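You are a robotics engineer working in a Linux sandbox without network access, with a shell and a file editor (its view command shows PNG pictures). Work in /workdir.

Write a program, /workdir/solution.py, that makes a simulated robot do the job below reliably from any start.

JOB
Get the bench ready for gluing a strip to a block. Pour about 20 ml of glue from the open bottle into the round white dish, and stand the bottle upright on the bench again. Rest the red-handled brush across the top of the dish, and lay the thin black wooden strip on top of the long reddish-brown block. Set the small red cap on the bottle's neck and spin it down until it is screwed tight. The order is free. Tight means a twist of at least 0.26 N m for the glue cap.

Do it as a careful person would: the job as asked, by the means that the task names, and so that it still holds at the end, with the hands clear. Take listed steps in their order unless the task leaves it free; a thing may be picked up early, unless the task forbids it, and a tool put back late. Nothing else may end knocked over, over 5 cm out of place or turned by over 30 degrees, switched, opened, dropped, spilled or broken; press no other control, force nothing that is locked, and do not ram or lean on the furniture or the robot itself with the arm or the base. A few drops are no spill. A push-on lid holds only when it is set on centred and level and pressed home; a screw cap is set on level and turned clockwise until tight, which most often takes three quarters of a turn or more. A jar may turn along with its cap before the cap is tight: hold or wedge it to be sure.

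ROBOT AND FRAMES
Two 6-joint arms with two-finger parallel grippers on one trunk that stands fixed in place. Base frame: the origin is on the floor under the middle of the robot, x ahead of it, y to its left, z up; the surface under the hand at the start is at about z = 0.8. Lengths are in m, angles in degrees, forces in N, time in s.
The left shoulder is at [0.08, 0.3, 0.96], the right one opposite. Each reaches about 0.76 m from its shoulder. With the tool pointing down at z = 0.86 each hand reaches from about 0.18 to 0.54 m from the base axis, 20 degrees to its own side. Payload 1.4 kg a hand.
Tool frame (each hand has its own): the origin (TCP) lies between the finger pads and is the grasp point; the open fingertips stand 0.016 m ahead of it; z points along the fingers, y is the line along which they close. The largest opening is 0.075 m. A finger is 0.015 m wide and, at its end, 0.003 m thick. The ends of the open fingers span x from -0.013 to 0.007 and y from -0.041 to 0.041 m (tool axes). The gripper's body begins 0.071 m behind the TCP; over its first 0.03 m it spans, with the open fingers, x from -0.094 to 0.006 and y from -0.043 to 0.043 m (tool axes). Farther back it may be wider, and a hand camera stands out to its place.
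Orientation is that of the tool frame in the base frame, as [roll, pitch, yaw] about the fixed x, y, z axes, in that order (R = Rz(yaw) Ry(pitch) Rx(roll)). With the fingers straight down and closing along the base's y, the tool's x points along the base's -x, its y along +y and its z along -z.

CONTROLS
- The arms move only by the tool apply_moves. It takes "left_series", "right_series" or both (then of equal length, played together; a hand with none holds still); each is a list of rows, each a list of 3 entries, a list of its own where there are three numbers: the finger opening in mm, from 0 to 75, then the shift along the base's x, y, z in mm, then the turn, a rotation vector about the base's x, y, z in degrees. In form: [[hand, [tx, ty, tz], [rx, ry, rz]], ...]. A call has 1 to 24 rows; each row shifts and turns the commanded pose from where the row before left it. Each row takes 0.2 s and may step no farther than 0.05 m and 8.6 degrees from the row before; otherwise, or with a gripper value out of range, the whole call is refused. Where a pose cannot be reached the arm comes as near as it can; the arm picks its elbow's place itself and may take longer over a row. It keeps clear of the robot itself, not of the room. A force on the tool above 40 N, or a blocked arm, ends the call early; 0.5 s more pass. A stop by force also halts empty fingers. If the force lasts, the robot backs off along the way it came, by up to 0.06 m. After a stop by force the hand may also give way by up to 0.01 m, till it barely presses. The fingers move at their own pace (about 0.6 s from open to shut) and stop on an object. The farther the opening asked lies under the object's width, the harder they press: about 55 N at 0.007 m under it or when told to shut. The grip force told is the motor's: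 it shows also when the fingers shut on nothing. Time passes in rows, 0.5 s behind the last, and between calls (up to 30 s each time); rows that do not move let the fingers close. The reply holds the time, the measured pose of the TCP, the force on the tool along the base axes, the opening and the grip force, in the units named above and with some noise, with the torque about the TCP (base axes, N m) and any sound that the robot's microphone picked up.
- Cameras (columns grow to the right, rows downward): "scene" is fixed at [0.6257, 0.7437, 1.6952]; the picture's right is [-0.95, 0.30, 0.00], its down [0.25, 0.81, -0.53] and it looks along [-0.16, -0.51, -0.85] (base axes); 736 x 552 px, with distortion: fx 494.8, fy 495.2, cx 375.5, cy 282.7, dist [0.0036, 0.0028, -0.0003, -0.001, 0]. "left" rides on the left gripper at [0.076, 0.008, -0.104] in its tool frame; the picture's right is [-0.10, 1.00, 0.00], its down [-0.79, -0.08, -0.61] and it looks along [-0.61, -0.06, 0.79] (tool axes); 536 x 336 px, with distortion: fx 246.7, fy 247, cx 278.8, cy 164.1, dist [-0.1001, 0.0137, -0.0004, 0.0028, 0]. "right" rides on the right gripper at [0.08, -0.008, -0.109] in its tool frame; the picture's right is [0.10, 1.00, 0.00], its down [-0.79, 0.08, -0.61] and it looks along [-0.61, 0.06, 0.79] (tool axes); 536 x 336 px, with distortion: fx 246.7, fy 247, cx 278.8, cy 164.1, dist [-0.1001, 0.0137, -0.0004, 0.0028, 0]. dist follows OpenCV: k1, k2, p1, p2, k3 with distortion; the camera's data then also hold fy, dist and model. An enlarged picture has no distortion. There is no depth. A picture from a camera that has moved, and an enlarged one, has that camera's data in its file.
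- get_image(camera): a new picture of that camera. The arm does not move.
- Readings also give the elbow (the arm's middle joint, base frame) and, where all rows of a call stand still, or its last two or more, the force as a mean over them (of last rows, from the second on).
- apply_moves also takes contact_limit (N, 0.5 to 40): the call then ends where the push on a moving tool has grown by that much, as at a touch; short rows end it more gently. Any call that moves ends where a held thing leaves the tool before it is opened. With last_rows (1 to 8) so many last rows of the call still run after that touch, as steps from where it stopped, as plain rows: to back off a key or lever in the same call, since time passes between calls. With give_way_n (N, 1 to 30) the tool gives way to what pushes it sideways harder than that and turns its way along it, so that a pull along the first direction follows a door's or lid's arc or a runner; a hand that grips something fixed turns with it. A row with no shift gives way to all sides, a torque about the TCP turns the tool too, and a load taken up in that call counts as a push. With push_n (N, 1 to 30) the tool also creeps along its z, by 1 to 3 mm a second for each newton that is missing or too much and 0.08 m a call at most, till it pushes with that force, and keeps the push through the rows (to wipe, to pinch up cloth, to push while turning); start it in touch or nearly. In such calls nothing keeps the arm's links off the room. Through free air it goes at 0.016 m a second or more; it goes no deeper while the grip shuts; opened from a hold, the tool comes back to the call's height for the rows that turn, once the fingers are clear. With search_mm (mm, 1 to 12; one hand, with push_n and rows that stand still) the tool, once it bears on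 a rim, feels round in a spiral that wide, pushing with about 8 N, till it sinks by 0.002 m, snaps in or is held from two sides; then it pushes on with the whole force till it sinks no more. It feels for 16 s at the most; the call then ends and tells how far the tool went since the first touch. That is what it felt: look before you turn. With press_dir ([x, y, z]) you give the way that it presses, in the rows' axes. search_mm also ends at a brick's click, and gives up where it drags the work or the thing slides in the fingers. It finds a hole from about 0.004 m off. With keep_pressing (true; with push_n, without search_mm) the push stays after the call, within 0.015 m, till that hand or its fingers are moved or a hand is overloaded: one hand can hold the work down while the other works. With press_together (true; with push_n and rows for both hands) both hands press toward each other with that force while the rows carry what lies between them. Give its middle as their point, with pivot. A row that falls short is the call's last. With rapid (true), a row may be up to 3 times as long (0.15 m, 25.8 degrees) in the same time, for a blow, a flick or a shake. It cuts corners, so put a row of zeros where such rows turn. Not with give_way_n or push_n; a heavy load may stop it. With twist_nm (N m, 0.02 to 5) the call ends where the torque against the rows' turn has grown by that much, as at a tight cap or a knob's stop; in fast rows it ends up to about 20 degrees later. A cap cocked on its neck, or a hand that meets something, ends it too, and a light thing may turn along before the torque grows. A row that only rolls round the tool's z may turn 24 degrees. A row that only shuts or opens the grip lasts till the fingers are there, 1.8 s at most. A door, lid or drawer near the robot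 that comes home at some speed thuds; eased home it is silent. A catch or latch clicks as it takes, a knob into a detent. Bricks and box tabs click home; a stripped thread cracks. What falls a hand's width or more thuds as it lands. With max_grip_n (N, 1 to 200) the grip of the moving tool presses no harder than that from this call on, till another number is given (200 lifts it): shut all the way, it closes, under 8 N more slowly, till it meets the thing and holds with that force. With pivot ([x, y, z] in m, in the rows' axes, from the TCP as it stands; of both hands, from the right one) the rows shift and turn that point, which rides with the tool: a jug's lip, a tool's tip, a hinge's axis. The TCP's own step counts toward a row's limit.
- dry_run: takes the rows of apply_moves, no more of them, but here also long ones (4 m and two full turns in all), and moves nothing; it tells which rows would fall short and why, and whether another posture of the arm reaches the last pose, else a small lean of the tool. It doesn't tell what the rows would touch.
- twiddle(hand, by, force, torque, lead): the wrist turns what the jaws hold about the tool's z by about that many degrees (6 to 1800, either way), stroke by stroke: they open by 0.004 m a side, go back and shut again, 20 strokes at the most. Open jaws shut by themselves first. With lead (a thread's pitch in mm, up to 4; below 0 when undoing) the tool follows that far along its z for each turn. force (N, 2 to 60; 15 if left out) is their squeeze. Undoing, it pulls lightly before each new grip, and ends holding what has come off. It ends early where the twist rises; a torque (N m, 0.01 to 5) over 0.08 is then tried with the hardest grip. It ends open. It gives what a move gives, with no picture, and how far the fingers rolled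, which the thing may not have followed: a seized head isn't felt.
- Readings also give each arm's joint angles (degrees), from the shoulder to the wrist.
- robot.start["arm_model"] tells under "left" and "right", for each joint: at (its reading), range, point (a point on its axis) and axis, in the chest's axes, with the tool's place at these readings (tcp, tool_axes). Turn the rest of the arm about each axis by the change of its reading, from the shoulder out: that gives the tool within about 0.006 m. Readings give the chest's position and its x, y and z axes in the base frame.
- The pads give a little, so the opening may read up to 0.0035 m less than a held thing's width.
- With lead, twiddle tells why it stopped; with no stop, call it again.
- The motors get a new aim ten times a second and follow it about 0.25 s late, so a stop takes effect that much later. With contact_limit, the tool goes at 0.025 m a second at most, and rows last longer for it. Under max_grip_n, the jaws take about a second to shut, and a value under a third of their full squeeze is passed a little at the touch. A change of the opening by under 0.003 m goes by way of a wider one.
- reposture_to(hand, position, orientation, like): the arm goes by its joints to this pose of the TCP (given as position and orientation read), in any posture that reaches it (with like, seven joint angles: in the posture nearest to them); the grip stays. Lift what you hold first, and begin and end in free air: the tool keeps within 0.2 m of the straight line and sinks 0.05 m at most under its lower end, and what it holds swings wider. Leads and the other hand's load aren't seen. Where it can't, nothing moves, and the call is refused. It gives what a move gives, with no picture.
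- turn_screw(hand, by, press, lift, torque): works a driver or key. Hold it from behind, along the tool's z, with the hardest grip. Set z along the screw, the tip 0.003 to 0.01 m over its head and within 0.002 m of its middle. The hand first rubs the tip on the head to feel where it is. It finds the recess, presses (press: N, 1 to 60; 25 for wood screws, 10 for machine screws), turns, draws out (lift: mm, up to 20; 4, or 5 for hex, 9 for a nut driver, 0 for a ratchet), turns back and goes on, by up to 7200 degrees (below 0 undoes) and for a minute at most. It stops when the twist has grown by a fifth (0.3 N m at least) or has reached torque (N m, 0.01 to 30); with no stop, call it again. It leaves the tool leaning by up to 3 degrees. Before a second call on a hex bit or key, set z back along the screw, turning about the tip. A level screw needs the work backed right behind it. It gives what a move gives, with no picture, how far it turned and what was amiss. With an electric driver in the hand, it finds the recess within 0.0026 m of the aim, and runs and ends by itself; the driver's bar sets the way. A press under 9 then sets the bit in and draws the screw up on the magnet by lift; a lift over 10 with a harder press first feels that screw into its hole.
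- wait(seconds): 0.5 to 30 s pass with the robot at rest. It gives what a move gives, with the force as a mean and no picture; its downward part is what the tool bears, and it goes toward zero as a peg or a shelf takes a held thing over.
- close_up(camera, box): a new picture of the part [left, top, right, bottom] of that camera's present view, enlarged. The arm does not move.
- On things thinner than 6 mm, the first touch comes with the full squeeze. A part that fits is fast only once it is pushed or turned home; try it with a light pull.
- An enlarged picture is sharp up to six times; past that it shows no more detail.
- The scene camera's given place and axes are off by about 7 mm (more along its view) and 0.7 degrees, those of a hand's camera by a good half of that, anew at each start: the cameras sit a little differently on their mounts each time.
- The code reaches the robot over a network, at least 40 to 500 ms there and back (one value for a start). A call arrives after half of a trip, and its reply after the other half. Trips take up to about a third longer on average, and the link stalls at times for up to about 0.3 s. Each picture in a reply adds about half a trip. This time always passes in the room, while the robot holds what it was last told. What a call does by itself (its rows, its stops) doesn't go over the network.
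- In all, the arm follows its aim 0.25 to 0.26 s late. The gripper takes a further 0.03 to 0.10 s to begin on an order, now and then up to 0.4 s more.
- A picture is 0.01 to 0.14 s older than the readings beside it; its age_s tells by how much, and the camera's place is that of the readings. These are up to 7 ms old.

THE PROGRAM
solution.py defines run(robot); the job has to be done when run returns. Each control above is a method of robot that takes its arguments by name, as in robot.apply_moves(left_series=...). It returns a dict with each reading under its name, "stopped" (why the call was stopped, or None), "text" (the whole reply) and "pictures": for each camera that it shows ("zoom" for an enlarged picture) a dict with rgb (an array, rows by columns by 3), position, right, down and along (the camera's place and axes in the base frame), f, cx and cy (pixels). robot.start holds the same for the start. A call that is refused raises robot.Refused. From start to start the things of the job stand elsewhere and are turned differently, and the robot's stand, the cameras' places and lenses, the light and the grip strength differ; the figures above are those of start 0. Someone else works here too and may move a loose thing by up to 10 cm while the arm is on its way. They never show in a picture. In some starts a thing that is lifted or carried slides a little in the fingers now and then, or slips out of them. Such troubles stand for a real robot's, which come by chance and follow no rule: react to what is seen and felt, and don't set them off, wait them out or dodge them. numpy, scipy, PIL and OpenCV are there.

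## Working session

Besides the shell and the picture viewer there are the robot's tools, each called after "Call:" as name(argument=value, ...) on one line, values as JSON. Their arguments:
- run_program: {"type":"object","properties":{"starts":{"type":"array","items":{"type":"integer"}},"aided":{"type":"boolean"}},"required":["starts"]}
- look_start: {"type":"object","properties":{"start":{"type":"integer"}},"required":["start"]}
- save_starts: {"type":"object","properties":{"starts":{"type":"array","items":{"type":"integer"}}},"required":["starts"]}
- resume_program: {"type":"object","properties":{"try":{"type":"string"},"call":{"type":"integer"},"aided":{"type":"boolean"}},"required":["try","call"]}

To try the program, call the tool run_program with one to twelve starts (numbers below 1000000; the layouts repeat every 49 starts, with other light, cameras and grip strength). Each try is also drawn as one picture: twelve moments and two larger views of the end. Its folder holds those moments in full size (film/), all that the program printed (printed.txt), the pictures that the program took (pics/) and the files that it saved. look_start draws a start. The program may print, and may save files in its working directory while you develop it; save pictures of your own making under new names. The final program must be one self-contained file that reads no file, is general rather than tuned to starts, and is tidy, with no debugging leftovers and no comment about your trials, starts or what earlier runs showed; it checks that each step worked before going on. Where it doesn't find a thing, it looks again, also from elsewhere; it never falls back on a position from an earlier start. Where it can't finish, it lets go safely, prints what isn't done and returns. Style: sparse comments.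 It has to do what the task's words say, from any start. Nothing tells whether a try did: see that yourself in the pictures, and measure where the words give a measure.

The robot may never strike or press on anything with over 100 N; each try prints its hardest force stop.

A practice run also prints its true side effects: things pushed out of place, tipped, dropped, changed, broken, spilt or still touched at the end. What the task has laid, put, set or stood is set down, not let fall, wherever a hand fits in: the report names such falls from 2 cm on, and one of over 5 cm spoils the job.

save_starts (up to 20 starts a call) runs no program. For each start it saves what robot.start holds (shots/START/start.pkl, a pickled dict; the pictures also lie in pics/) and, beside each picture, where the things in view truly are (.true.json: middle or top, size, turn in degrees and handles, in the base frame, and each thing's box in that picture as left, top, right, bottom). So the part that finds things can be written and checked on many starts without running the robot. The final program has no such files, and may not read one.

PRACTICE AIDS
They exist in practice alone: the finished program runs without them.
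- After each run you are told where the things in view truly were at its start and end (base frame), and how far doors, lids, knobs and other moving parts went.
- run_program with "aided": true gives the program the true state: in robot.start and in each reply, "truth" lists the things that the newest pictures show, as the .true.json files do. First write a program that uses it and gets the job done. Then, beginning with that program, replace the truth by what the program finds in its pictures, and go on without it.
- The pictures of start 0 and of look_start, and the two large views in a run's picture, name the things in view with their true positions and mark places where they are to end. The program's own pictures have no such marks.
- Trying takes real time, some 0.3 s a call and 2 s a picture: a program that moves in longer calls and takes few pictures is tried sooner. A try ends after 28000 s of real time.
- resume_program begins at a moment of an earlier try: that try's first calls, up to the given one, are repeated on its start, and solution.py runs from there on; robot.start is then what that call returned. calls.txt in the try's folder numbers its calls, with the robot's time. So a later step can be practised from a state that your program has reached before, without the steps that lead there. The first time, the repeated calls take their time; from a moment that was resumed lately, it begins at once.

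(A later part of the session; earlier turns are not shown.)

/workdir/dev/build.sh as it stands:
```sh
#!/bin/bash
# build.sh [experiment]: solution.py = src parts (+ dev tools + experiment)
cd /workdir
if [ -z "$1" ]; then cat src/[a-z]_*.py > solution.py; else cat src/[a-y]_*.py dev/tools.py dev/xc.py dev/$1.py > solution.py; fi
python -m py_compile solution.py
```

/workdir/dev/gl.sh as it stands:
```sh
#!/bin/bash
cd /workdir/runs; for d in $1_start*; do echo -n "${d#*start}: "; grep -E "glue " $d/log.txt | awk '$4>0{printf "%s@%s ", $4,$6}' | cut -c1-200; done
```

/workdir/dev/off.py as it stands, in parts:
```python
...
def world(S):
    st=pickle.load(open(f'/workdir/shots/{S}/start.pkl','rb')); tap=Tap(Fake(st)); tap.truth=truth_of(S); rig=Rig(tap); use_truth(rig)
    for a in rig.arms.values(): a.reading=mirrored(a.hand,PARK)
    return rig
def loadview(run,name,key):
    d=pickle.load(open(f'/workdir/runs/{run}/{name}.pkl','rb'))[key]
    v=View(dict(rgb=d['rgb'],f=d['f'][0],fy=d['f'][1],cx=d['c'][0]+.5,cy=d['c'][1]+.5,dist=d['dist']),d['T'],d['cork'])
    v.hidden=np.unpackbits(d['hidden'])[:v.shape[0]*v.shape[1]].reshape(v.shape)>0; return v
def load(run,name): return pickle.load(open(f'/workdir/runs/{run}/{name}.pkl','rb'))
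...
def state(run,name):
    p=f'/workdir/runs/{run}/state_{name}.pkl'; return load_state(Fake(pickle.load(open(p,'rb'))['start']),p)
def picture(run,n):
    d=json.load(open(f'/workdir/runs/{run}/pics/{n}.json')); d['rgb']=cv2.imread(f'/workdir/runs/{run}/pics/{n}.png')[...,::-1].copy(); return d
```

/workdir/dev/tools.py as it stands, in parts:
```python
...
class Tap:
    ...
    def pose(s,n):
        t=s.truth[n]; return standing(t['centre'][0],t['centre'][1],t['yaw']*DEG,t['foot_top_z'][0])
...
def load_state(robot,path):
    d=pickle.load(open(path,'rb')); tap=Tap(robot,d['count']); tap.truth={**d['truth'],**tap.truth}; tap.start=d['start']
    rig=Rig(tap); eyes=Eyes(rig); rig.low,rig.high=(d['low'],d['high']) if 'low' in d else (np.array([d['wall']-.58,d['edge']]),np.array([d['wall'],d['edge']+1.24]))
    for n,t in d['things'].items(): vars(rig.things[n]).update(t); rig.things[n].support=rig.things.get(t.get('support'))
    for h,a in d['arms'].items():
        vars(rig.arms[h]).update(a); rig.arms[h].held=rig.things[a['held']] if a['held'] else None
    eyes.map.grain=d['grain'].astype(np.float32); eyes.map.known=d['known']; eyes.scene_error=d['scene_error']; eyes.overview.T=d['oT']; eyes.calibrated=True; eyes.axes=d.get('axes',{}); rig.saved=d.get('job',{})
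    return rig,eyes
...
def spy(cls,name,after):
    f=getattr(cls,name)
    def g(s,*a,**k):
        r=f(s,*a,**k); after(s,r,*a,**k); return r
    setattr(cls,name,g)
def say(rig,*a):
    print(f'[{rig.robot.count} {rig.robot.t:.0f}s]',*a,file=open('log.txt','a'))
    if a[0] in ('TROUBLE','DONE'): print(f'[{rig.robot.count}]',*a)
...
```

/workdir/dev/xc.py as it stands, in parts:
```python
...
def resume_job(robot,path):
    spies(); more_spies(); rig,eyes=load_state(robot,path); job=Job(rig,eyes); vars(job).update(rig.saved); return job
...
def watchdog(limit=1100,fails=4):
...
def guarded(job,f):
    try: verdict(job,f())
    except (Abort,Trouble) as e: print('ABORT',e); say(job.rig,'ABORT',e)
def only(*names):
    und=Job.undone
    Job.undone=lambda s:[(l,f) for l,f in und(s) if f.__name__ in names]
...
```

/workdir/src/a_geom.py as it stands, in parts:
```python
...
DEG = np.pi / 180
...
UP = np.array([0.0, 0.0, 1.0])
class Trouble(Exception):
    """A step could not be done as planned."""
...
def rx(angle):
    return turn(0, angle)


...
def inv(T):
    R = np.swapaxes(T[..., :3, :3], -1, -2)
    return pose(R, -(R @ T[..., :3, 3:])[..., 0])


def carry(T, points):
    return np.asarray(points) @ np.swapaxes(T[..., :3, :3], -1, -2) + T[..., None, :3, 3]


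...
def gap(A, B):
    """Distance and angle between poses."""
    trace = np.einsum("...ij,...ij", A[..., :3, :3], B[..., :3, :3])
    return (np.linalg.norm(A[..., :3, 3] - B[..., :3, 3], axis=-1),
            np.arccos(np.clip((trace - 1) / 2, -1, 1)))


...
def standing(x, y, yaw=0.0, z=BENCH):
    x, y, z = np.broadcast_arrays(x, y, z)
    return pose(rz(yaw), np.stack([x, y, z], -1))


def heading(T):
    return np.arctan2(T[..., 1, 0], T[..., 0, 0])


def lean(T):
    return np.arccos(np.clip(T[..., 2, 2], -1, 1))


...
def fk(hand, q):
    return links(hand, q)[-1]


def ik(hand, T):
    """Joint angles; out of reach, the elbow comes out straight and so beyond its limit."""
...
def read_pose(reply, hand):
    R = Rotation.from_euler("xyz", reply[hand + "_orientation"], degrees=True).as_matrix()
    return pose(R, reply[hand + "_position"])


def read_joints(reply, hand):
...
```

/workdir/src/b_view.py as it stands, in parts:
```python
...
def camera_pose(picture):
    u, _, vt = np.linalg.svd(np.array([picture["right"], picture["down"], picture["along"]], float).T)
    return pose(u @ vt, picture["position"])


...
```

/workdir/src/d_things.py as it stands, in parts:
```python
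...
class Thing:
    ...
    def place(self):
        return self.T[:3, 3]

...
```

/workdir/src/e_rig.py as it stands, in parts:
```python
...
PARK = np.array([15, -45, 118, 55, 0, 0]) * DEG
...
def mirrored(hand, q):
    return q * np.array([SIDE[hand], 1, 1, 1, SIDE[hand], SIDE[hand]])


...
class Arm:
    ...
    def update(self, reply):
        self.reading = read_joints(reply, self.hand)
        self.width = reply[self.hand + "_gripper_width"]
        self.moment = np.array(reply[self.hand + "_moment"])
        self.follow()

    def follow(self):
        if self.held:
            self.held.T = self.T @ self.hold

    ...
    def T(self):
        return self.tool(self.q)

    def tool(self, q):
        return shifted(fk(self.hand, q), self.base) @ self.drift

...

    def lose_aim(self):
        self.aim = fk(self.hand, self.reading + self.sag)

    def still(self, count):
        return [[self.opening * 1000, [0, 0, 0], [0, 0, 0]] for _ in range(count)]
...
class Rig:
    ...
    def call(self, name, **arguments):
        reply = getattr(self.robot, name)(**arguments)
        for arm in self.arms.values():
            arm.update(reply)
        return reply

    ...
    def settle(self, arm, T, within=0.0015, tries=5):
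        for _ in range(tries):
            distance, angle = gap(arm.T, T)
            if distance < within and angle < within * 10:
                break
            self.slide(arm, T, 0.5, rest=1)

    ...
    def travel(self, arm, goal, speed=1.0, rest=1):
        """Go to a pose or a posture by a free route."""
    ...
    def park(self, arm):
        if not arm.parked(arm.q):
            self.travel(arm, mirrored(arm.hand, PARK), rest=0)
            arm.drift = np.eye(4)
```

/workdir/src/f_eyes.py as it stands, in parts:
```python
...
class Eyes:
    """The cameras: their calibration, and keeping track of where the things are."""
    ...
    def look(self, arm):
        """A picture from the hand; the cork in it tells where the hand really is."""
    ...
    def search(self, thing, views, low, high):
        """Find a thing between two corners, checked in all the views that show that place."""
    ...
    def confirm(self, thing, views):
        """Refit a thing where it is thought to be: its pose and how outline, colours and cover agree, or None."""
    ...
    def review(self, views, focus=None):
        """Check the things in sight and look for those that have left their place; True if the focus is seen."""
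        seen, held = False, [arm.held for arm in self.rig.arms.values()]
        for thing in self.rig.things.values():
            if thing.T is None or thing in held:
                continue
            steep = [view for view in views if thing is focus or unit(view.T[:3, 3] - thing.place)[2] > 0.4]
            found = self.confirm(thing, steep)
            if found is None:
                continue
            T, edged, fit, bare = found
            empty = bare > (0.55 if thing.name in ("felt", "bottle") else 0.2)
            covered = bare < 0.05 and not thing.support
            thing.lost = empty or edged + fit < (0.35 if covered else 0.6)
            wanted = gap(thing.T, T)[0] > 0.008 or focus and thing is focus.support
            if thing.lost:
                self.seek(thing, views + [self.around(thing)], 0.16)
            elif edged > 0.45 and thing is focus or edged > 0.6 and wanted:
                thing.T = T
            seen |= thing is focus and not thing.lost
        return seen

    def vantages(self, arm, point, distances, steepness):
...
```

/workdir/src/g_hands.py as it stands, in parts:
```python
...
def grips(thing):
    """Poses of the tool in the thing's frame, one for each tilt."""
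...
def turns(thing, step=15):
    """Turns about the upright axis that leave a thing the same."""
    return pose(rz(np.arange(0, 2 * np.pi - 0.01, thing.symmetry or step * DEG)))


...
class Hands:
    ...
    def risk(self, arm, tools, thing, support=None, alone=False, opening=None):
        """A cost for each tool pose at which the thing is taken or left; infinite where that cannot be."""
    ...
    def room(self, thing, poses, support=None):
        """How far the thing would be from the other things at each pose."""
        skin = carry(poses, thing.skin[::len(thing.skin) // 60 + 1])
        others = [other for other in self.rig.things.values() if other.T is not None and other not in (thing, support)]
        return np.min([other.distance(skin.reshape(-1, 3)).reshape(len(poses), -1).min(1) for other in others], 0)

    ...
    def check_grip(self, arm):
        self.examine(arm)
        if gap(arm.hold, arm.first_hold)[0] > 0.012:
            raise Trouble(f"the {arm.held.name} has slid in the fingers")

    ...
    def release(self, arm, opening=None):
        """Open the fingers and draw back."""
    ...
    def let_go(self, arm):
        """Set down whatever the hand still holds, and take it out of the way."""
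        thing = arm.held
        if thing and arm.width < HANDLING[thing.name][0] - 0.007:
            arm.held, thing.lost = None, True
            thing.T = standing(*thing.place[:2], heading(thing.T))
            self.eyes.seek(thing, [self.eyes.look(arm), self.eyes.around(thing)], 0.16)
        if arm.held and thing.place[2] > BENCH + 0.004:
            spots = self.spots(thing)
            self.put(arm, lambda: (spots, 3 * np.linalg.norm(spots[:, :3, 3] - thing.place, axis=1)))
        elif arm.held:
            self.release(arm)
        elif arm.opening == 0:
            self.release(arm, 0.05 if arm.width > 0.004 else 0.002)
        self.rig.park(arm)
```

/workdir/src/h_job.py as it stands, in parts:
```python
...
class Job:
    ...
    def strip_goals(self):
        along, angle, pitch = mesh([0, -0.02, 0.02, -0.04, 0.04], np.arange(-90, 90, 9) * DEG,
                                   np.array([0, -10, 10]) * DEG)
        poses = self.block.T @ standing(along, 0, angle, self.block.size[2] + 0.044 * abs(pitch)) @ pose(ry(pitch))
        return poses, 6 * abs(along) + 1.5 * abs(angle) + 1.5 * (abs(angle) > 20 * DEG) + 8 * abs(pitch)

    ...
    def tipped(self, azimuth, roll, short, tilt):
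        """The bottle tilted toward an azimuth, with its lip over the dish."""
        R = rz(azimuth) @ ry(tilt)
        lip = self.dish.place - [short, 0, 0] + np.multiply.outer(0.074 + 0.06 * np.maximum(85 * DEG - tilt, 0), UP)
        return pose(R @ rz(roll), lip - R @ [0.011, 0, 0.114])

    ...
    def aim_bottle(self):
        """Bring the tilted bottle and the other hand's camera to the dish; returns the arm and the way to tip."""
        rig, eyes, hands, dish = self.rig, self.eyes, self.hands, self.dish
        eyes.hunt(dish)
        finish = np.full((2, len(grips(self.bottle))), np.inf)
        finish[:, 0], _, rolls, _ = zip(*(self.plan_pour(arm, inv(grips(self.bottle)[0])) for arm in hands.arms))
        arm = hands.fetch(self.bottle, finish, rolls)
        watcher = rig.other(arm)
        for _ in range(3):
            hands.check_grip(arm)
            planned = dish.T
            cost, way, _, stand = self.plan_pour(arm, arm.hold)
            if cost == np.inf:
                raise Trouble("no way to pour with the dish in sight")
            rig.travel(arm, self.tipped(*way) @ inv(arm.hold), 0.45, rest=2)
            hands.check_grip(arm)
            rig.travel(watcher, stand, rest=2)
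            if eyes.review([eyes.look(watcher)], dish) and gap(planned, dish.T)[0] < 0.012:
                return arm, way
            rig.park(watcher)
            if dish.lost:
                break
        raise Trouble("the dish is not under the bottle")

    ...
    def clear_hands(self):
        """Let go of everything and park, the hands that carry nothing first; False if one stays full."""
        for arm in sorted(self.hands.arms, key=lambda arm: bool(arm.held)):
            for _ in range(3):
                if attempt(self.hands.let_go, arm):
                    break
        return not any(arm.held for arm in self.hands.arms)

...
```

```bash
cd /workdir; ls runs/080_start24504/state*; cat > dev/x26.py <<'EOF'
def pour_spies():
    def pl(s,r,paths,*a,**k):
        for arm,path in paths.items():
            if arm.hand=='right':
                say(s,'    moved',arm.hand,'belief-goal',((arm.T-arm.tool(path[-1]))[:3,3]*1000).round(1),'belief-read',((arm.T-fk(arm.hand,arm.reading))[:3,3]*1000).round(1),'drift',(arm.drift[:3,3]*1000).round(1),'sag',(arm.sag/DEG).round(1),'q',(arm.q/DEG).round())
    spy(Rig,'play',pl)
def run(robot):
    pour_spies(); only('pour')
    job=resume_job(robot,'/workdir/runs/080_start24504/state_41_pour.pkl'); rig=job.rig; rig.robot.count=59
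    for a in rig.arms.values(): a.update(robot.start)
    R=rig.arms['right']; R.sag=np.array([.1,-.7,.5,-1,-.2,.1])*DEG; R.opening=0; R.lose_aim(); R.held=job.bottle; job.bottle.T=rig.robot.pose('bottle'); R.hold=inv(R.T)@job.bottle.T
    rig.call('wait',seconds=.7); job.clear_hands(); watchdog(260,3)
    guarded(job,job.work)
EOF
bash dev/build.sh x26
```

```text
runs/080_start24504/state_19_lay_strip.pkl
runs/080_start24504/state_41_pour.pkl
```

Call:
resume_program(try="073_start24504", call=59, aided=true)

```text
start 24504: the program ran to its end; ended at 238 s after 83 calls; force stops 0; side effects: none; picture: runs/082_start24504/film.png
truly, at the start (base frame, m): glue bottle middle [0.638, -0.136, 0.857], turned 100.0 degrees; glue dish middle [0.658, -0.221, 0.817], turned -179.0 degrees; cork-faced assembly bench top [0.59, 0.02, 0.8], turned -180.0 degrees; glue brush middle [0.521, 0.23, 0.808], turned -71.0 degrees; ebony strip middle [0.34, -0.231, 0.803], turned -107.0 degrees; mahogany block middle [0.499, -0.266, 0.809], turned -11.0 degrees; glue cap middle [0.47, -0.001, 0.812], turned -180.0 degrees; felt buffing block middle [0.64, 0.019, 0.815], turned -180.0 degrees
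truly, at the end (base frame, m): glue bottle middle [0.38, -0.073, 0.857], turned 133.0 degrees; glue dish middle [0.658, -0.221, 0.817], turned -179.0 degrees; cork-faced assembly bench top [0.59, 0.02, 0.8], turned -180.0 degrees; glue brush middle [0.521, 0.23, 0.808], turned -71.0 degrees; ebony strip middle [0.498, -0.266, 0.821], turned 169.0 degrees; mahogany block middle [0.499, -0.266, 0.809], turned -11.0 degrees
lacks [] poured 19.9 cpu 8 wall 560
```

```bash
cd /workdir; cut -c1-200 runs/082_start24504/log.txt | sed 's/  */ /g' | sed -n 1,42p
```

```text
[62 110s] seek bottle False [ 0.3 -1.1 -2. ] lean 0/10
[64 115s] moved right belief-goal [ 0.4 -1.3 -3.9] belief-read [ 2.7 -3.2 -2.1] drift [ 0.5 -0.7 0.2] sag [ 0.2 -0.7 0. -0.6 -0.2 0. ] q [ 19. 40. 62. 62. -29. -60.]
[65 115s] confirm bottle 0.08 0.61 bare 0.40 [-5.2 3.2 0. ] lean 0/0 was [-9.7 6.9 0. ] lean 0/0
[65 115s] released right
[66 120s] moved right belief-goal [-1.1 -0.4 -1.3] belief-read [ 4.3 0.2 -4.2] drift [0.1 0.1 1.1] sag [ 2.7 -0.1 -0.7 -0.2 3.1 0.7] q [-18. -46. 119. 54. -4. -1.]
[66 120s] BEGIN pour
[69 128s] moved right belief-goal [ 0.7 5.5 -1.9] belief-read [ 2.2 -1.6 0.2] drift [0. 0. 0.] sag [ 0.6 0.1 -2.2 2.1 0.6 -0.5] q [ 0. 43. 78. 54. -54. 96.]
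[70 128s] confirm bottle 0.20 0.61 bare 0.49 [-12.2 1.2 0. ] lean 0/0 was [-9.7 6.9 0. ] lean 0/0
[71 131s] moved right belief-goal [ 2.7 1.5 -0.2] belief-read [ 3.4 -3.2 -0.3] drift [-1.4 1.7 -0.8] sag [ 0.5 -0. -1.9 2.3 0.4 -0.8] q [ -0. 47. 83. 45. -55. 95.]
[72 131s] confirm bottle 0.16 0.65 bare 0.41 [-5.8 2.7 0. ] lean 0/0 was [-9.7 6.9 0. ] lean 0/0
[73 134s] moved right belief-goal [ 0.9 -0.1 -0.7] belief-read [ 2.8 -0.8 -0.4] drift [0.3 1.2 1.2] sag [ 0.5 -0.2 -1.6 2.2 0.5 -0.7] q [ 3. 49. 86. 35. -55. 101.]
[74 134s] confirm bottle 0.07 0.63 bare 0.52 [-10.8 3.2 0. ] lean 0/0 was [-9.7 6.9 0. ] lean 0/0
[75 137s] moved right belief-goal [0.9 0.5 1.1] belief-read [ 3.9 -3.6 -0.7] drift [-1.2 2.5 -0.9] sag [ 0.5 -0.3 -1.5 2.3 0.7 -0.7] q [ 6. 50. 88. 29. -55. 105.]
[76 138s] moved right belief-goal [ 0.1 -0.2 -1.1] belief-read [ 3.8 -3.6 -0.7] drift [-1.2 2.5 -0.9] sag [ 0.5 -0.3 -1.7 2.8 0.8 -0.9] q [ 6. 50. 88. 29. -54. 105.]
[78 140s] hold bottle 0.84 change [ 1.4 -2.3 0.7] [-1. -1. 1.] belief [2.3 0.6 0. ] lean 0/0 w 0.0517
[78 140s] grasp right bottle tilt -55 x 2 True [2.3 0.6 0. ] lean 0/0 w 0.0517 drift [-2.1 2.5 -0.5]
[79 143s] moved right belief-goal [-3.5 -1.3 -9.1] belief-read [ 3.9 -3.8 -1.8] drift [-2.1 2.5 -0.5] sag [ 0.5 -0.7 -2.1 2.7 0.4 -0.9] q [ 6. 47. 88. 33. -54. 106.]
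[80 144s] moved right belief-goal [-0.9 0.1 -4.1] belief-read [ 4. -3.9 -1.8] drift [-2.1 2.5 -0.5] sag [ 0.5 -0.7 -2.3 2.8 -0.1 -1.1] q [ 6. 46. 88. 33. -54. 106.]
[81 144s] hold bottle 0.90 change [ 0.5 -1.2 0.4] [-1. -0. 0.] belief [1.8 0.7 0.4] lean 1/1 w 0.0517
[82 144s] hold bottle 0.94 change [ 0.1 -0.4 0.1] [-0. -0. 0.] belief [ 2.2 -0. -0.1] lean 0/1 w 0.0517
[84 155s] moved right belief-goal [-2.1 0.5 -3.5] belief-read [ 2.8 -4. -4. ] drift [-2.6 2. -0.2] sag [ 0.5 -0.8 -2.4 2.1 0.3 -0.9] q [ -6. 57. 68. 11. -27. 93.]
[85 155s] hold bottle 0.90 change [ 0.8 1.6 -0.1] [ 2. -0. -1.] belief [ 1.7 -0.6 0.9] lean 49/49 w 0.0516
[90 163s] glue 0.0 tilt 48.3 [2.1 0.2 0.4] lean 48/49
[91 168s] moved right belief-goal [-0.7 0.4 -6.9] belief-read [ 2.1 -2.8 -6.5] drift [-1.6 -0.4 1.1] sag [ 0.5 -1.6 -1.3 0.4 0.6 -0.9] q [ -5. 54. 77. -4. -20. 84.]
[92 168s] hold bottle 0.86 change [-0.6 -1.9 -1. ] [-1. 1. 1.] belief [ 1.6 0.2 -0.3] lean 65/65 w 0.0516
[93 170s] moved right belief-goal [ 0.3 1.1 -1.7] belief-read [ 2.5 -2.9 -9.1] drift [-1.3 -2.5 1.9] sag [ 0.5 -1.8 -0.8 -0.2 0.7 -0.8] q [ -3. 51. 85. -18. -15. 79.]
[94 170s] glue 0.0 tilt 77.2 [ 3.2 -0.6 0.6] lean 77/76
[95 172s] moved right belief-goal [-0.4 0.7 -1.2] belief-read [ 2.6 -3. -9.2] drift [-1.3 -2.5 1.9] sag [ 0.5 -1.8 -0.9 -0.2 0.8 -0.7] q [ -3. 51. 87. -21. -14. 78.]
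[96 172s] glue 0.0 tilt 79.4 [ 3.5 -1. 1. ] lean 79/78
[97 174s] moved right belief-goal [0.5 0.2 0.1] belief-read [ 2.8 -3.1 -9.2] drift [-1.3 -2.5 1.9] sag [ 0.5 -1.9 -0.8 -0.1 0.9 -0.8] q [ -3. 51. 87. -23. -13. 78.]
[98 174s] glue 0.0 tilt 80.8 [ 3.4 -0.4 1.2] lean 81/80
[99 176s] moved right belief-goal [-0.6 0.2 -1.4] belief-read [ 2.8 -3.2 -9.2] drift [-1.3 -2.5 1.9] sag [ 0.5 -2. -0.8 0. 1. -0.7] q [ -3. 51. 88. -25. -13. 77.]
[100 176s] glue 0.0 tilt 82.6 [ 3.2 -1.4 0.7] lean 83/82
[101 178s] moved right belief-goal [ 0.6 -0.6 -0.4] belief-read [ 2.9 -3.3 -9.2] drift [-1.3 -2.5 1.9] sag [ 0.6 -2. -0.6 -0.4 1. -0.6] q [ -3. 51. 89. -26. -12. 76.]
[102 178s] glue 0.0 tilt 84.1 [ 3.3 -1. 1.6] lean 84/83
[103 180s] moved right belief-goal [0.3 0.4 0.3] belief-read [ 3.1 -3.3 -9.2] drift [-1.3 -2.5 1.9] sag [ 0.5 -2.1 -0.6 -0.3 1. -0.5] q [ -3. 51. 90. -29. -11. 75.]
[104 180s] glue 1.9 tilt 86.1 [ 3.8 -1. 1.1] lean 86/85
[105 181s] moved right belief-goal [-0. -0.4 -0.5] belief-read [ 3.2 -3.4 -9.2] drift [-1.3 -2.5 1.9] sag [ 0.6 -2.1 -0.6 -0.3 1.1 -0.6] q [ -3. 51. 90. -29. -11. 74.]
[106 181s] glue 4.9 tilt 86.6 [ 3.5 -1.6 1.3] lean 87/86
[107 183s] moved right belief-goal [ 0.6 -0.9 0.4] belief-read [ 3.3 -3.4 -9.2] drift [-1.3 -2.5 1.9] sag [ 0.6 -2.1 -0.5 -0.3 1.1 -0.5] q [ -2. 51. 91. -30. -10. 73.]
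[108 183s] glue 9.7 tilt 88.0 [ 4. -1.1 1.2] lean 88/87
[109 185s] moved right belief-goal [ 0.3 -0.5 -0.1] belief-read [ 3.3 -3.4 -9.2] drift [-1.3 -2.5 1.9] sag [ 0.6 -2.2 -0.5 -0.3 1.1 -0.5] q [ -2. 50. 91. -30. -10. 73.]
```

```bash
cd /workdir; bash dev/build.sh; cat dev/lib.py | head -20; grep -rh "SHORT\|STOP" runs/*/printed.txt | cut -c1-260 | sed 's/[0-9]\+/N/g' | sort | uniq -c | sort -rn | head -12; grep -rh -i "commanded pose" runs/*/printed.txt | cut -c1-300 | sed 's/[0-9]\+/N/g' | sort | uniq -c | sort -rn | head; cat > dev/t23.py <<'EOF'
from off import *
rig,eyes=state('080_start24504','41_pour'); R=rig.arms['right']; L=rig.arms['left']; b=rig.things['bottle']; st=rig.robot.start
m0=inv(read_pose(st,'right'))@camera_pose(st['pictures']['right']); L.reading=mirrored('left',PARK)
class P:
    start=st
    def get_image(s,camera): return dict(pictures={camera:s.p})
rig.robot=P(); b.T=standing(.532+.002,-.105)
for n in (88,90,92,98,103,107,115):
    p=picture('073_start24504',f'{n:03d}_right'); rig.robot.p=p
    R.reading=ik('right',camera_pose(p)@inv(m0)); R.width=.075 if n<98 else .0527
    if n==103: R.held=b; R.hold=hold
    R.follow(); v=eyes.look(R)
    print(n,'located',v.located,'T',(R.T[:3,3]*1000).round(1),'drift',(R.drift[:3,3]*1000).round(1),'q',(R.q/DEG).round())
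    if n<=98:
        c=eyes.confirm(b,[v]); print('   confirm',c[0][:3,3]*1000,np.array(c[1:])); hold=inv(R.T)@c[0]; print('   grip',inv(hold)[:3,3]*1000,lean(R.T@pose(rx(np.pi)))/DEG)
    else: print('   bottle centre',carry(b.T,b.size*UP/2)[0]*1000,lean(b.T)/DEG,'lip',carry(b.T,np.array([0,0,.114]))[0]*1000)
EOF
cd dev; python t23.py
```

```text
import glob, pickle, json, time, sys
import numpy as np
np.set_printoptions(precision=2,suppress=True,linewidth=200)
for _f in sorted(glob.glob('/workdir/src/[a-y]_*.py')): exec(compile(open(_f).read(),_f,'exec'))
     12 STOP N row N (left hand): the held thing left the tool; the c
      9 STOP N apply_moves stopped in row N (left hand): the held thing left the tool; the commanded pose is now the measured one
      5 STOP N row N (left hand): the held thing left the tool; the 
      4 STOP N row N (right hand): the held thing left the tool; the 
      1 STOP N row N (right hand): the held thing left the tool; the
      1 STOP N apply_moves stopped in row N (left hand): the force on the tool passed its limit at N N (the readings are from after the stop); the commanded pose is now the measured one
      1 SHORT N ['right hand out of reach, approached as far as the arm can: row N (row N: the arm would meet the other arm; short by N.N m and N.N degrees)']
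      1 SHORT N ["left hand out of reach, approached as far as the arm can: row N (row N: the arm can't take that pose from this posture; short by N.N m and N.N degrees)"]
      9 STOP N apply_moves stopped in row N (left hand): the held thing left the tool; the commanded pose is now the measured one
      8 rest_brush: a move was stopped: stopped in row N (left hand): the held thing left the tool; the commanded pose is now the measured one
      4 rest_brush failed: a move was stopped: stopped in row N (right hand): the held thing left the tool; the commanded pose is now the measured one
      3 rest_brush failed: a move was stopped: stopped in row N (left hand): the held thing left the tool; the commanded pose is now the measured one
      2 set_cap: a move was stopped: stopped in row N (left hand): the held thing left the tool; the commanded pose is now the measured one
      2 pour: a move was stopped: stopped in row N (right hand): the held thing left the tool; the commanded pose is now the measured one
      1 while clearing the left hand: a move was stopped: stopped in row N (left hand): the held thing left the tool; the commanded pose is now the measured one
      1 start N.N [N.N, -N.N, N.N] [-N.N, N.N, -N.N] [ N.N  N.N  N.N  N.N -N.  -N.N] ['stopped in row N (right hand): the held thing left the tool; the commanded pose is now the measured one']
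      1 set_cap: a move was stopped: stopped in row N (left hand): the force on the tool passed its limit at N N (the readings are from after the stop); the commanded pose is now the measured one
      1 rest_brush: a move was stopped: stopped in row N (right hand): the held thing left the tool; the commanded pose is now the measured one
88 located True T [ 531.1 -144.6  938.2] drift [-0.3  2.3 -0.3] q [ -0.  43.  79.  51. -53.  98.]
   confirm [ 534.01 -104.34  800.  ] [0.93 0.81 0.31]
   grip [ -2.87 -40.29 138.15] 53.34918792895667
90 located True T [ 529.5 -147.3  886.5] drift [1.4 2.  1.2] q [ -1.  49.  83.  44. -55.  96.]
   confirm [ 534.12 -104.17  800.  ] [0.94 0.92 0.24]
   grip [ -4.62 -43.17  86.5 ] 54.48577118975923
92 located True T [ 534.9 -119.3  870.5] drift [-0.1  3.  -0.4] q [  3.  50.  85.  33. -55. 103.]
   confirm [ 534.16 -104.38  800.  ] [0.91 0.89 0.33]
   grip [  0.75 -14.93  70.46] 55.079393350524796
98 located True T [ 536.2 -101.5  859.4] drift [-0.7  2.8  0.2] q [  5.  51.  87.  27. -54. 107.]
   confirm [ 536.12 -104.85  800.  ] [0.86 0.83 0.33]
   grip [ 0.04  3.38 59.43] 55.16412523773151
103 located True T [ 535.3 -101.9  885.6] drift [-1.6  2.8  0.5] q [  5.  47.  87.  30. -54. 108.]
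   bottle centre [ 535.22 -105.28  883.2 ] 0.23795120619810342 lip [ 535.19 -105.05  940.2 ]
107 located True T [ 674.5 -257.3  864. ] drift [1.7 0.9 0.6] q [ -5.  59.  54.  37. -17.  86.]
   bottle centre [ 674.51 -261.46  864.35] 48.32058940601916 lip [ 653.25 -224.58  902.25]
115 located True T [ 687.  -260.7  866.2] drift [0.6 0.3 1.2] q [-1. 53. 65. 23. -4. 81.]
   bottle centre [ 686.89 -264.66  867.61] 65.04514442700307 lip [ 660.79 -220.06  891.66]
```

```bash
cd /workdir; python - <<'EOF'
import glob,re,numpy as np,collections
C=collections.Counter()
for d in sorted(glob.glob('/workdir/runs/0[67]*_start*/log.txt')):
    if int(d.split('/')[3][:3]) not in range(66,72): continue
    for l in open(d):
        m=re.search(r'confirm (\w+) ([\d.]+) ([\d.]+) bare ([\d.]+) .*was \[([^\]]*)\]',l)
        if m:
            n,e,f,b=m[1],*map(float,m.groups()[1:4]); w=np.linalg.norm([float(x) for x in m[5].split()])
            if e<.45: C[n,'lost' if e+f<.6 or b>(.55 if n in('felt','bottle') else .2) else 'kept','off' if w>7 else 'ok']+=1
for k in sorted(C): print(k,C[k])
EOF
```

```text
('block', 'kept', 'ok') 3
('bottle', 'kept', 'off') 4
('bottle', 'lost', 'off') 3
('brush', 'kept', 'off') 3
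('brush', 'kept', 'ok') 14
('brush', 'lost', 'off') 2
('brush', 'lost', 'ok') 1
('cap', 'lost', 'off') 3
('felt', 'kept', 'ok') 2
('strip', 'kept', 'ok') 3
('strip', 'lost', 'off') 6
```

```bash
cd /workdir; python - <<'EOF'
import glob,re,numpy as np,collections,os
for d in sorted(glob.glob('/workdir/runs/0[4-8]*_start*/log.txt')):
    if int(d.split('/')[3][:3]) not in range(55,83): continue
    for l in open(d):
        m=re.search(r'\[(\d+) .*confirm (\w+) ([\d.]+) ([\d.]+) bare ([\d.]+) .*was \[([^\]]*)\]',l)
        if m:
            n,e,f,b=m[2],*map(float,m.groups()[2:5]); w=np.linalg.norm([float(x) for x in m[6].split()])
            if e<.45 and not(e+f<.6 or b>(.55 if n in('felt','bottle') else .2)) and w>7: print(d.split('/')[3],re.sub(' +',' ',l.strip())[:130],os.path.exists(os.path.dirname(d)+f'/c{m[1]}_{n}.pkl'))
EOF
ls runs/0[5-8]*/c*_*.pkl | sed 's/.*_//' | sort | uniq -c
```

```text
058_start156 [39 66s] confirm dish 0.42 0.82 bare 0.11 [-22.6 -14.9 0.5] lean 0/0 was [-13.9 -8.7 0.5] lean 0/0 False
066_start111 [249 392s] confirm bottle 0.21 0.56 bare 0.53 [ 22.8 -16.3 0. ] lean 0/0 was [ 18.4 -26. 0. ] lean 0/0 True
070_start211 [116 217s] confirm bottle 0.24 0.79 bare 0.42 [ 5.2 -8.8 0. ] lean 0/0 was [ 15.9 -11.4 0. ] lean 0/0 False
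070_start211 [122 237s] confirm bottle 0.14 0.60 bare 0.47 [ 13.5 -10.2 0. ] lean 0/0 was [ 15.9 -11.4 0. ] lean 0/0 False
070_start211 [124 240s] confirm bottle 0.13 0.64 bare 0.46 [12.5 -9.1 0. ] lean 0/0 was [ 15.9 -11.4 0. ] lean 0/0 False
071_start220 [284 463s] confirm brush 0.43 0.21 bare 0.01 [3. 4.9 0. ] -0d lean 0/0 was [2.2 8.2 0. ] 0d lean 0/0 True
071_start220 [289 470s] confirm brush 0.24 0.70 bare 0.04 [ 2. 11.4 0. ] 1d lean 0/0 was [2.7 8.2 0. ] 0d lean 0/0 False
071_start222 [307 513s] confirm brush 0.43 0.79 bare 0.05 [-4.6 12.5 0. ] 1d lean 0/1 was [-1.2 7.3 0. ] 1d lean 0/1 False
082_start24504 [65 115s] confirm bottle 0.08 0.61 bare 0.40 [-5.2 3.2 0. ] lean 0/0 was [-9.7 6.9 0. ] lean 0/0 True
082_start24504 [70 128s] confirm bottle 0.20 0.61 bare 0.49 [-12.2 1.2 0. ] lean 0/0 was [-9.7 6.9 0. ] lean 0/0 False
082_start24504 [72 131s] confirm bottle 0.16 0.65 bare 0.41 [-5.8 2.7 0. ] lean 0/0 was [-9.7 6.9 0. ] lean 0/0 False
082_start24504 [74 134s] confirm bottle 0.07 0.63 bare 0.52 [-10.8 3.2 0. ] lean 0/0 was [-9.7 6.9 0. ] lean 0/0 True
     22 bottle.pkl
     50 brush.pkl
      6 cap.pkl
      2 felt.pkl
     26 strip.pkl
```

```bash
cd /workdir; python - <<'EOF'
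def sub(f,a,b):
    s=open(f).read(); assert s.count(a)==1,(f,a,s.count(a)); open(f,'w').write(s.replace(a,b))
sub('src/e_rig.py','''        self.reading = read_joints(reply, self.hand)
''','''        self.reading, self.joints = read_joints(reply, self.hand), list(reply[self.hand + "_joint angles"])
''')
sub('src/e_rig.py','''    def lose_aim(self):
        self.aim = fk(self.hand, self.reading + self.sag)
''','''    def lose_aim(self):
        """After a stop, the robot aims at where the hand is."""
        self.aim = fk(self.hand, self.reading)
''')
sub('src/e_rig.py','''            arm.drift = np.eye(4)
''' if False else '''            self.travel(arm, mirrored(arm.hand, PARK), rest=0)
            arm.drift = np.eye(4)
''','''            self.travel(arm, mirrored(arm.hand, PARK), rest=0)
            arm.drift = np.eye(4)

    def anchor(self, arm):
        """Name a pose outright, so that the relative rows count from a known aim again."""
        T = fk(arm.hand, arm.reading)
        self.call("reposture_to", hand=arm.hand, position=T[:3, 3].tolist(), like=arm.joints,
                  orientation=Rotation.from_matrix(T[:3, :3]).as_euler("xyz", degrees=True).tolist())
        arm.aim, arm.sag = T, np.zeros(6)
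''')
sub('src/g_hands.py','''            self.release(arm, 0.05 if arm.width > 0.004 else 0.002)
        self.rig.park(arm)
''','''            self.release(arm, 0.05 if arm.width > 0.004 else 0.002)
        self.rig.park(arm)
        self.rig.anchor(arm)
''')
sub('src/h_job.py','''            rig.travel(arm, self.tipped(*way) @ inv(arm.hold), 0.45, rest=2)
            hands.check_grip(arm)
''','''            goal = self.tipped(*way) @ inv(arm.hold)
            rig.travel(arm, goal, 0.45, rest=2)
            hands.check_grip(arm)
            rig.settle(arm, goal, 0.006, 2)
            if gap(arm.T, goal)[0] > 0.01:
                raise Trouble("the bottle does not get to its place over the dish")
''')
sub('src/f_eyes.py','''                thing.T = T
            seen |=''','''                thing.T = T
            elif thing is focus:
                self.search(thing, views, thing.place[:2] - 0.03, thing.place[:2] + 0.03)
            seen |=''')
EOF
bash dev/build.sh; cat > dev/t24.py <<'EOF'
from off import *
import os
rnd=np.random.default_rng(0); out={}
for f in sorted(glob.glob('/workdir/runs/0[5-8]*/c*_*.pkl')):
    run,name=f.split('/')[-2],os.path.basename(f)[:-4]
    try: d=load(run,name); v=loadview(run,name,'v')
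    except Exception as e: continue
    t=d['truth']; n=name.split('_')[1]
    if t is None or t['foot_top_z'][0]>.803 or t.get('tilt',0)>5: continue
    rig=world(int(run.split('start')[1])%49); eyes=Eyes(rig); th=rig.things[n]
    for o in rig.things.values(): o.T=None
    th.T=d['T']; true=standing(*t['centre'][:2],t['yaw']*DEG)
    c=eyes.confirm(th,[v])
    if c is None or c[1]>.45: continue
    e0=np.linalg.norm(th.place-true[:3,3])*1000; t0=time.time()
    r=eyes.search(th,[v],th.place[:2]-.03,th.place[:2]+.03); e1=np.linalg.norm(th.place-true[:3,3])*1000
    a=0 if th.round else ((heading(th.T)-heading(true)+th.symmetry/2)%th.symmetry-th.symmetry/2)/DEG
    print(f'{run[:3]} {name} {e0:.0f}->{e1:.0f} {a:.0f}d' if r else f'{n[:2]}{e0:.0f}',end='; ')
EOF
cd dev; python t24.py
```

```text
br51; ca34; br52; 052 c151_cap 2->24 0d; 052 c152_felt 2->44 -2d; br65; br64; st98; st98; ca20; st78; st53; br5; st95; br83; br3; br5; br5; br5; br6; br5; br6; br6; fe1; st72; br5; 066 c254_bottle 32->4 0d; st76; br5; br61; st68; br5; br3; br5; br6; st71; 070 c140_bottle 26->2 0d; 070 c72_bottle 20->2 0d; br5; st78; br9; br9; 071 c257_brush 5->12 -0d; st65; st65; 082 c65_bottle 12->3 0d; 082 c74_bottle 12->2 0d; 
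```

```bash
cd /workdir; python - <<'EOF'
def sub(f,a,b):
    s=open(f).read(); assert s.count(a)==1,(f,a,s.count(a)); open(f,'w').write(s.replace(a,b))
sub('src/f_eyes.py','            elif thing is focus:\n                self.search','            elif thing is focus and thing.size[1] > 0.05:\n                self.search')
sub('dev/x26.py',"R.lose_aim();","R.aim=fk('right',R.reading+2*R.sag);")
sub('dev/tools.py',"vars(rig.arms[h]).update(a);","vars(rig.arms[h]).update({k:v for k,v in a.items() if k!='joints'});")
EOF
bash dev/build.sh x26
```

```text
(no output)
```

Call:
resume_program(try="073_start24504", call=59, aided=true)

```text
start 24504: the program ran to its end; ended at 241 s after 87 calls; force stops 0; side effects: none; picture: runs/083_start24504/film.png
truly, at the start (base frame, m): glue bottle middle [0.638, -0.136, 0.857], turned 100.0 degrees; glue dish middle [0.658, -0.221, 0.817], turned -179.0 degrees; cork-faced assembly bench top [0.59, 0.02, 0.8], turned -180.0 degrees; glue brush middle [0.521, 0.23, 0.808], turned -71.0 degrees; ebony strip middle [0.34, -0.231, 0.803], turned -107.0 degrees; mahogany block middle [0.499, -0.266, 0.809], turned -11.0 degrees; glue cap middle [0.47, -0.001, 0.812], turned -180.0 degrees; felt buffing block middle [0.64, 0.019, 0.815], turned -180.0 degrees
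truly, at the end (base frame, m): glue bottle middle [0.381, -0.075, 0.857], turned 141.0 degrees; glue dish middle [0.658, -0.221, 0.817], turned -179.0 degrees; cork-faced assembly bench top [0.59, 0.02, 0.8], turned -180.0 degrees; glue brush middle [0.521, 0.23, 0.808], turned -71.0 degrees; ebony strip middle [0.498, -0.266, 0.821], turned 169.0 degrees; mahogany block middle [0.499, -0.266, 0.809], turned -11.0 degrees
lacks [] poured 19.4 cpu 8 wall 600
```

```bash
cd /workdir; cut -c1-200 runs/083_start24504/log.txt | sed 's/  */ /g' | sed -n 1,26p; sed -n 60,74p runs/083_start24504/calls.txt | tr '\n' ';'; bash dev/gl.sh 083
```

```text
[63 111s] seek bottle False [ 0.3 -1.1 -2. ] lean 0/10
[65 116s] moved right belief-goal [-1.3 -3.4 -9. ] belief-read [ 2.6 -3.2 -2. ] drift [ 0.5 -0.7 0.2] sag [ 0.2 -1.4 0.4 -1.1 -0.4 -0.1] q [ 18. 40. 61. 63. -29. -60.]
[66 116s] confirm bottle 0.84 0.85 bare 0.29 [2.4 1.2 0. ] lean 0/0 was [-8.7 7.9 0. ] lean 0/0
[66 116s] released right
[67 121s] moved right belief-goal [-2.5 -1.7 -4.8] belief-read [ 4.3 0. -4.1] drift [-0. -0.3 1.1] sag [ 5. 0.1 -1.6 -0.1 5. 2. ] q [-20. -47. 120. 54. -6. -2.]
[68 122s] BEGIN pour
[71 130s] moved right belief-goal [-0.7 -0.1 -0.2] belief-read [ 2.3 -1.6 0.3] drift [0. 0. 0.] sag [-0. 0.2 -0.3 -0. -0.3 -0.1] q [ -1. 45. 73. 59. -55. 94.]
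[73 133s] moved right belief-goal [ 0.4 0.6 -2. ] belief-read [ 3.3 -2.8 -0. ] drift [-1.1 1.5 -0.7] sag [-0.1 -0. -0.2 0. -0.3 0. ] q [ -2. 50. 78. 49. -55. 92.]
[75 136s] moved right belief-goal [0.3 0.3 3.1] belief-read [ 3. -0.9 -0.2] drift [0.4 1.3 1. ] sag [-0.1 0. 0.1 -0.5 -0.2 0.2] q [ 2. 51. 82. 39. -55. 100.]
[77 139s] moved right belief-goal [ 1. -0.5 1.9] belief-read [ 3.9 -3.6 -0.7] drift [-1.2 2.5 -0.8] sag [-0. -0. 0.2 -0.4 0.1 0.2] q [ 4. 52. 83. 33. -55. 103.]
[78 140s] moved right belief-goal [-1.8 -0.4 -3.5] belief-read [ 3.8 -3.6 -0.7] drift [-1.2 2.5 -0.8] sag [-0. -0. -0.5 0.1 0.1 -0.1] q [ 4. 52. 84. 32. -55. 104.]
[79 141s] moved right belief-goal [ 1.8 -0.3 2.7] belief-read [ 3.9 -3.6 -0.7] drift [-1.2 2.5 -0.8] sag [ 0. -0. -0. -0.2 0.1 0. ] q [ 4. 52. 83. 34. -55. 103.]
[80 142s] moved right belief-goal [1.3 0. 1.1] belief-read [ 3.9 -3.6 -0.7] drift [-1.2 2.5 -0.8] sag [ 0. -0. 0.1 -0.2 0.1 0.1] q [ 5. 52. 83. 33. -55. 103.]
[82 144s] hold bottle 0.85 change [-0.4 -0.3 -0.3] [-0. 0. -0.] belief [ 2. -0. 0.] lean 0/0 w 0.0525
[82 144s] grasp right bottle tilt -55 x 2 True [ 2. -0. 0.] lean 0/0 w 0.0525 drift [-1.5 2.2 -0.4]
[83 147s] moved right belief-goal [ -2.6 -1.1 -10.6] belief-read [ 3.8 -3.3 -1.2] drift [-1.5 2.2 -0.4] sag [ 0. -0.7 -0.2 -0.1 -0.2 0.1] q [ 4. 50. 83. 38. -54. 103.]
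[84 148s] moved right belief-goal [ 0.3 -0.1 -2.3] belief-read [ 3.8 -3.3 -1.3] drift [-1.5 2.2 -0.4] sag [ 0. -0.8 -0.2 -0.2 -0.6 -0. ] q [ 5. 49. 82. 38. -54. 104.]
[85 148s] hold bottle 0.82 change [0.5 0.1 0.1] [ 0. -0. -0.] belief [1.9 0.7 0.4] lean 1/1 w 0.0525
[86 148s] hold bottle 0.82 change [0.1 0. 0. ] [-0. -0. 0.] belief [ 1.7 0.9 -0.4] lean 1/1 w 0.0525
[88 159s] moved right belief-goal [-2.3 0.8 -1.2] belief-read [ 2.5 -3.8 -3.4] drift [-2.6 1.8 0.2] sag [-0. -0.2 -1.6 -0. -0.6 0.1] q [ -4. 61. 45. 44. -16. 85.]
[89 159s] hold bottle 0.84 change [0.2 0. 0.4] [-0. -0. -0.] belief [ 1.3 -0.2 -0.1] lean 50/50 w 0.0525
[92 167s] confirm strip 0.82 0.58 bare 0.13 [ 0.8 -5.4 0.5] 0d lean 0/0 was [ 4.8 -0.4 0.5] -0d lean 0/0
[94 167s] glue 0.0 tilt 49.5 [1.3 0.2 0.2] lean 49/50
[95 171s] moved right belief-goal [-1.9 0.9 -3.1] belief-read [ 0.3 -2.9 -5.5] drift [-1.2 -0.6 0.6] sag [-0.1 -0.6 -0.7 -1.4 -0.5 0.1] q [-1. 54. 60. 29. -3. 80.]
[96 171s] hold bottle 0.91 change [ 0.1 0. -0.1] [ 0. -0. -0.] belief [ 1.1 -0.5 -0.1] lean 65/66 w 0.0525
[97 174s] moved right belief-goal [ 0.1 0.7 -0. ] belief-read [ 0.4 -3.1 -7.9] drift [-0.5 -1.9 1.8] sag [-0.1 -0.7 -0.4 -1.8 -0.5 0. ] q [ 1. 49. 71. 16. 7. 75.]
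60 109.8 s wait;61 110.8 s reposture_to;62 111.0 s get_image;63 111.7 s close_up;64 113.4 s apply_moves;65 115.7 s apply_moves;66 116.0 s get_image;67 120.8 s apply_moves;68 121.7 s reposture_to;69 123.4 s apply_moves;70 126.6 s apply_moves;71 130.2 s apply_moves;72 130.6 s get_image;73 133.1 s apply_moves;74 133.4 s get_image;24504: 1.9@84.1 5.4@85.4 10.0@85.8 12.0@86.5 12.5@86.5 12.5@87.1 13.6@87.8 16.2@88.0 17.3@87.7 18.3@88.2 19.4@69.1 
```

```bash
cd /workdir; bash dev/build.sh; cat > dev/t25.py <<'EOF'
from off import *
for S in range(49):
    rig=world(S); eyes=Eyes(rig); job=Job(rig,eyes); H=job.hands; th=job.strip
    if th.T is None or job.block.T is None: print(S,'?'); continue
    poses,costs=job.strip_goals(); costs=costs+np.where(H.room(th,poses,job.block)>.008,0,np.inf)
    tools=poses[:,None,None]@turns(th)[:,None]@grips(th)
    tot=np.array([H.risk(a,tools,th,job.block).min(1)+costs[:,None] for a in H.arms]).min((0,2))
    ang=((heading(poses[0]) if 0 else np.array([heading(p) for p in poses]))-heading(job.block.T)+np.pi/2)%np.pi-np.pi/2
    k=np.argmin(tot)
    if abs(ang[k])>10*DEG or tot[k]>1: print(S,job.block.place[:2],round(heading(job.block.T)/DEG),'best',round(ang[k]/DEG),round(tot[k],2),{a:round(tot[abs(abs(ang)/DEG-a)<1].min(),1) for a in (0,9,18,27,36)})
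EOF
cd dev; python t25.py; grep -n "" ../runs/073_start24511/printed.txt
```

```text
2 [ 0.56 -0.38] -178 best 0 1.11 {0: np.float64(1.1), 9: np.float64(1.3), 18: np.float64(1.7), 27: np.float64(3.4), 36: np.float64(3.5)}
11 [ 0.65 -0.24] -86 best -27 2.34 {0: np.float64(inf), 9: np.float64(inf), 18: np.float64(inf), 27: np.float64(2.3), 36: np.float64(2.5)}
```

```bash
cd /workdir; bash dev/build.sh; cp solution.py dev/final_v3.py; diff dev/final_v2.py solution.py; awk 'length>120' solution.py | wc -l
```

```text
804c804
<         self.reading = read_joints(reply, self.hand)
---
>         self.reading, self.joints = read_joints(reply, self.hand), list(reply[self.hand + "_joint angles"])
876c876,877
<         self.aim = fk(self.hand, self.reading + self.sag)
---
>         """After a stop, the robot aims at where the hand is."""
>         self.aim = fk(self.hand, self.reading)
1039a1041,1047
>     def anchor(self, arm):
>         """Name a pose outright, so that the relative rows count from a known aim again."""
>         T = fk(arm.hand, arm.reading)
>         self.call("reposture_to", hand=arm.hand, position=T[:3, 3].tolist(), like=arm.joints,
>                   orientation=Rotation.from_matrix(T[:3, :3]).as_euler("xyz", degrees=True).tolist())
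>         arm.aim, arm.sag = T, np.zeros(6)
> 
1326a1335,1336
>             elif thing is focus and thing.size[1] > 0.05:
>                 self.search(thing, views, thing.place[:2] - 0.03, thing.place[:2] + 0.03)
1389c1399
<         return np.interp(reach, [-25, -16, -10, -5, 2, 7.6, 25], [0, 0.4, 2.5, 5, 8.5, 13, 59])
---
>         return np.interp(reach, [-25, -16, -10, -5, 2, 7.6, 25], [0, 0.4, 2.5, 5, 8.5, 12, 58])
1749a1760
>         self.rig.anchor(arm)
1869c1880,1881
<             rig.travel(arm, self.tipped(*way) @ inv(arm.hold), 0.45, rest=2)
---
>             goal = self.tipped(*way) @ inv(arm.hold)
>             rig.travel(arm, goal, 0.45, rest=2)
1870a1883,1885
>             rig.settle(arm, goal, 0.006, 2)
>             if gap(arm.T, goal)[0] > 0.01:
>                 raise Trouble("the bottle does not get to its place over the dish")
0
```

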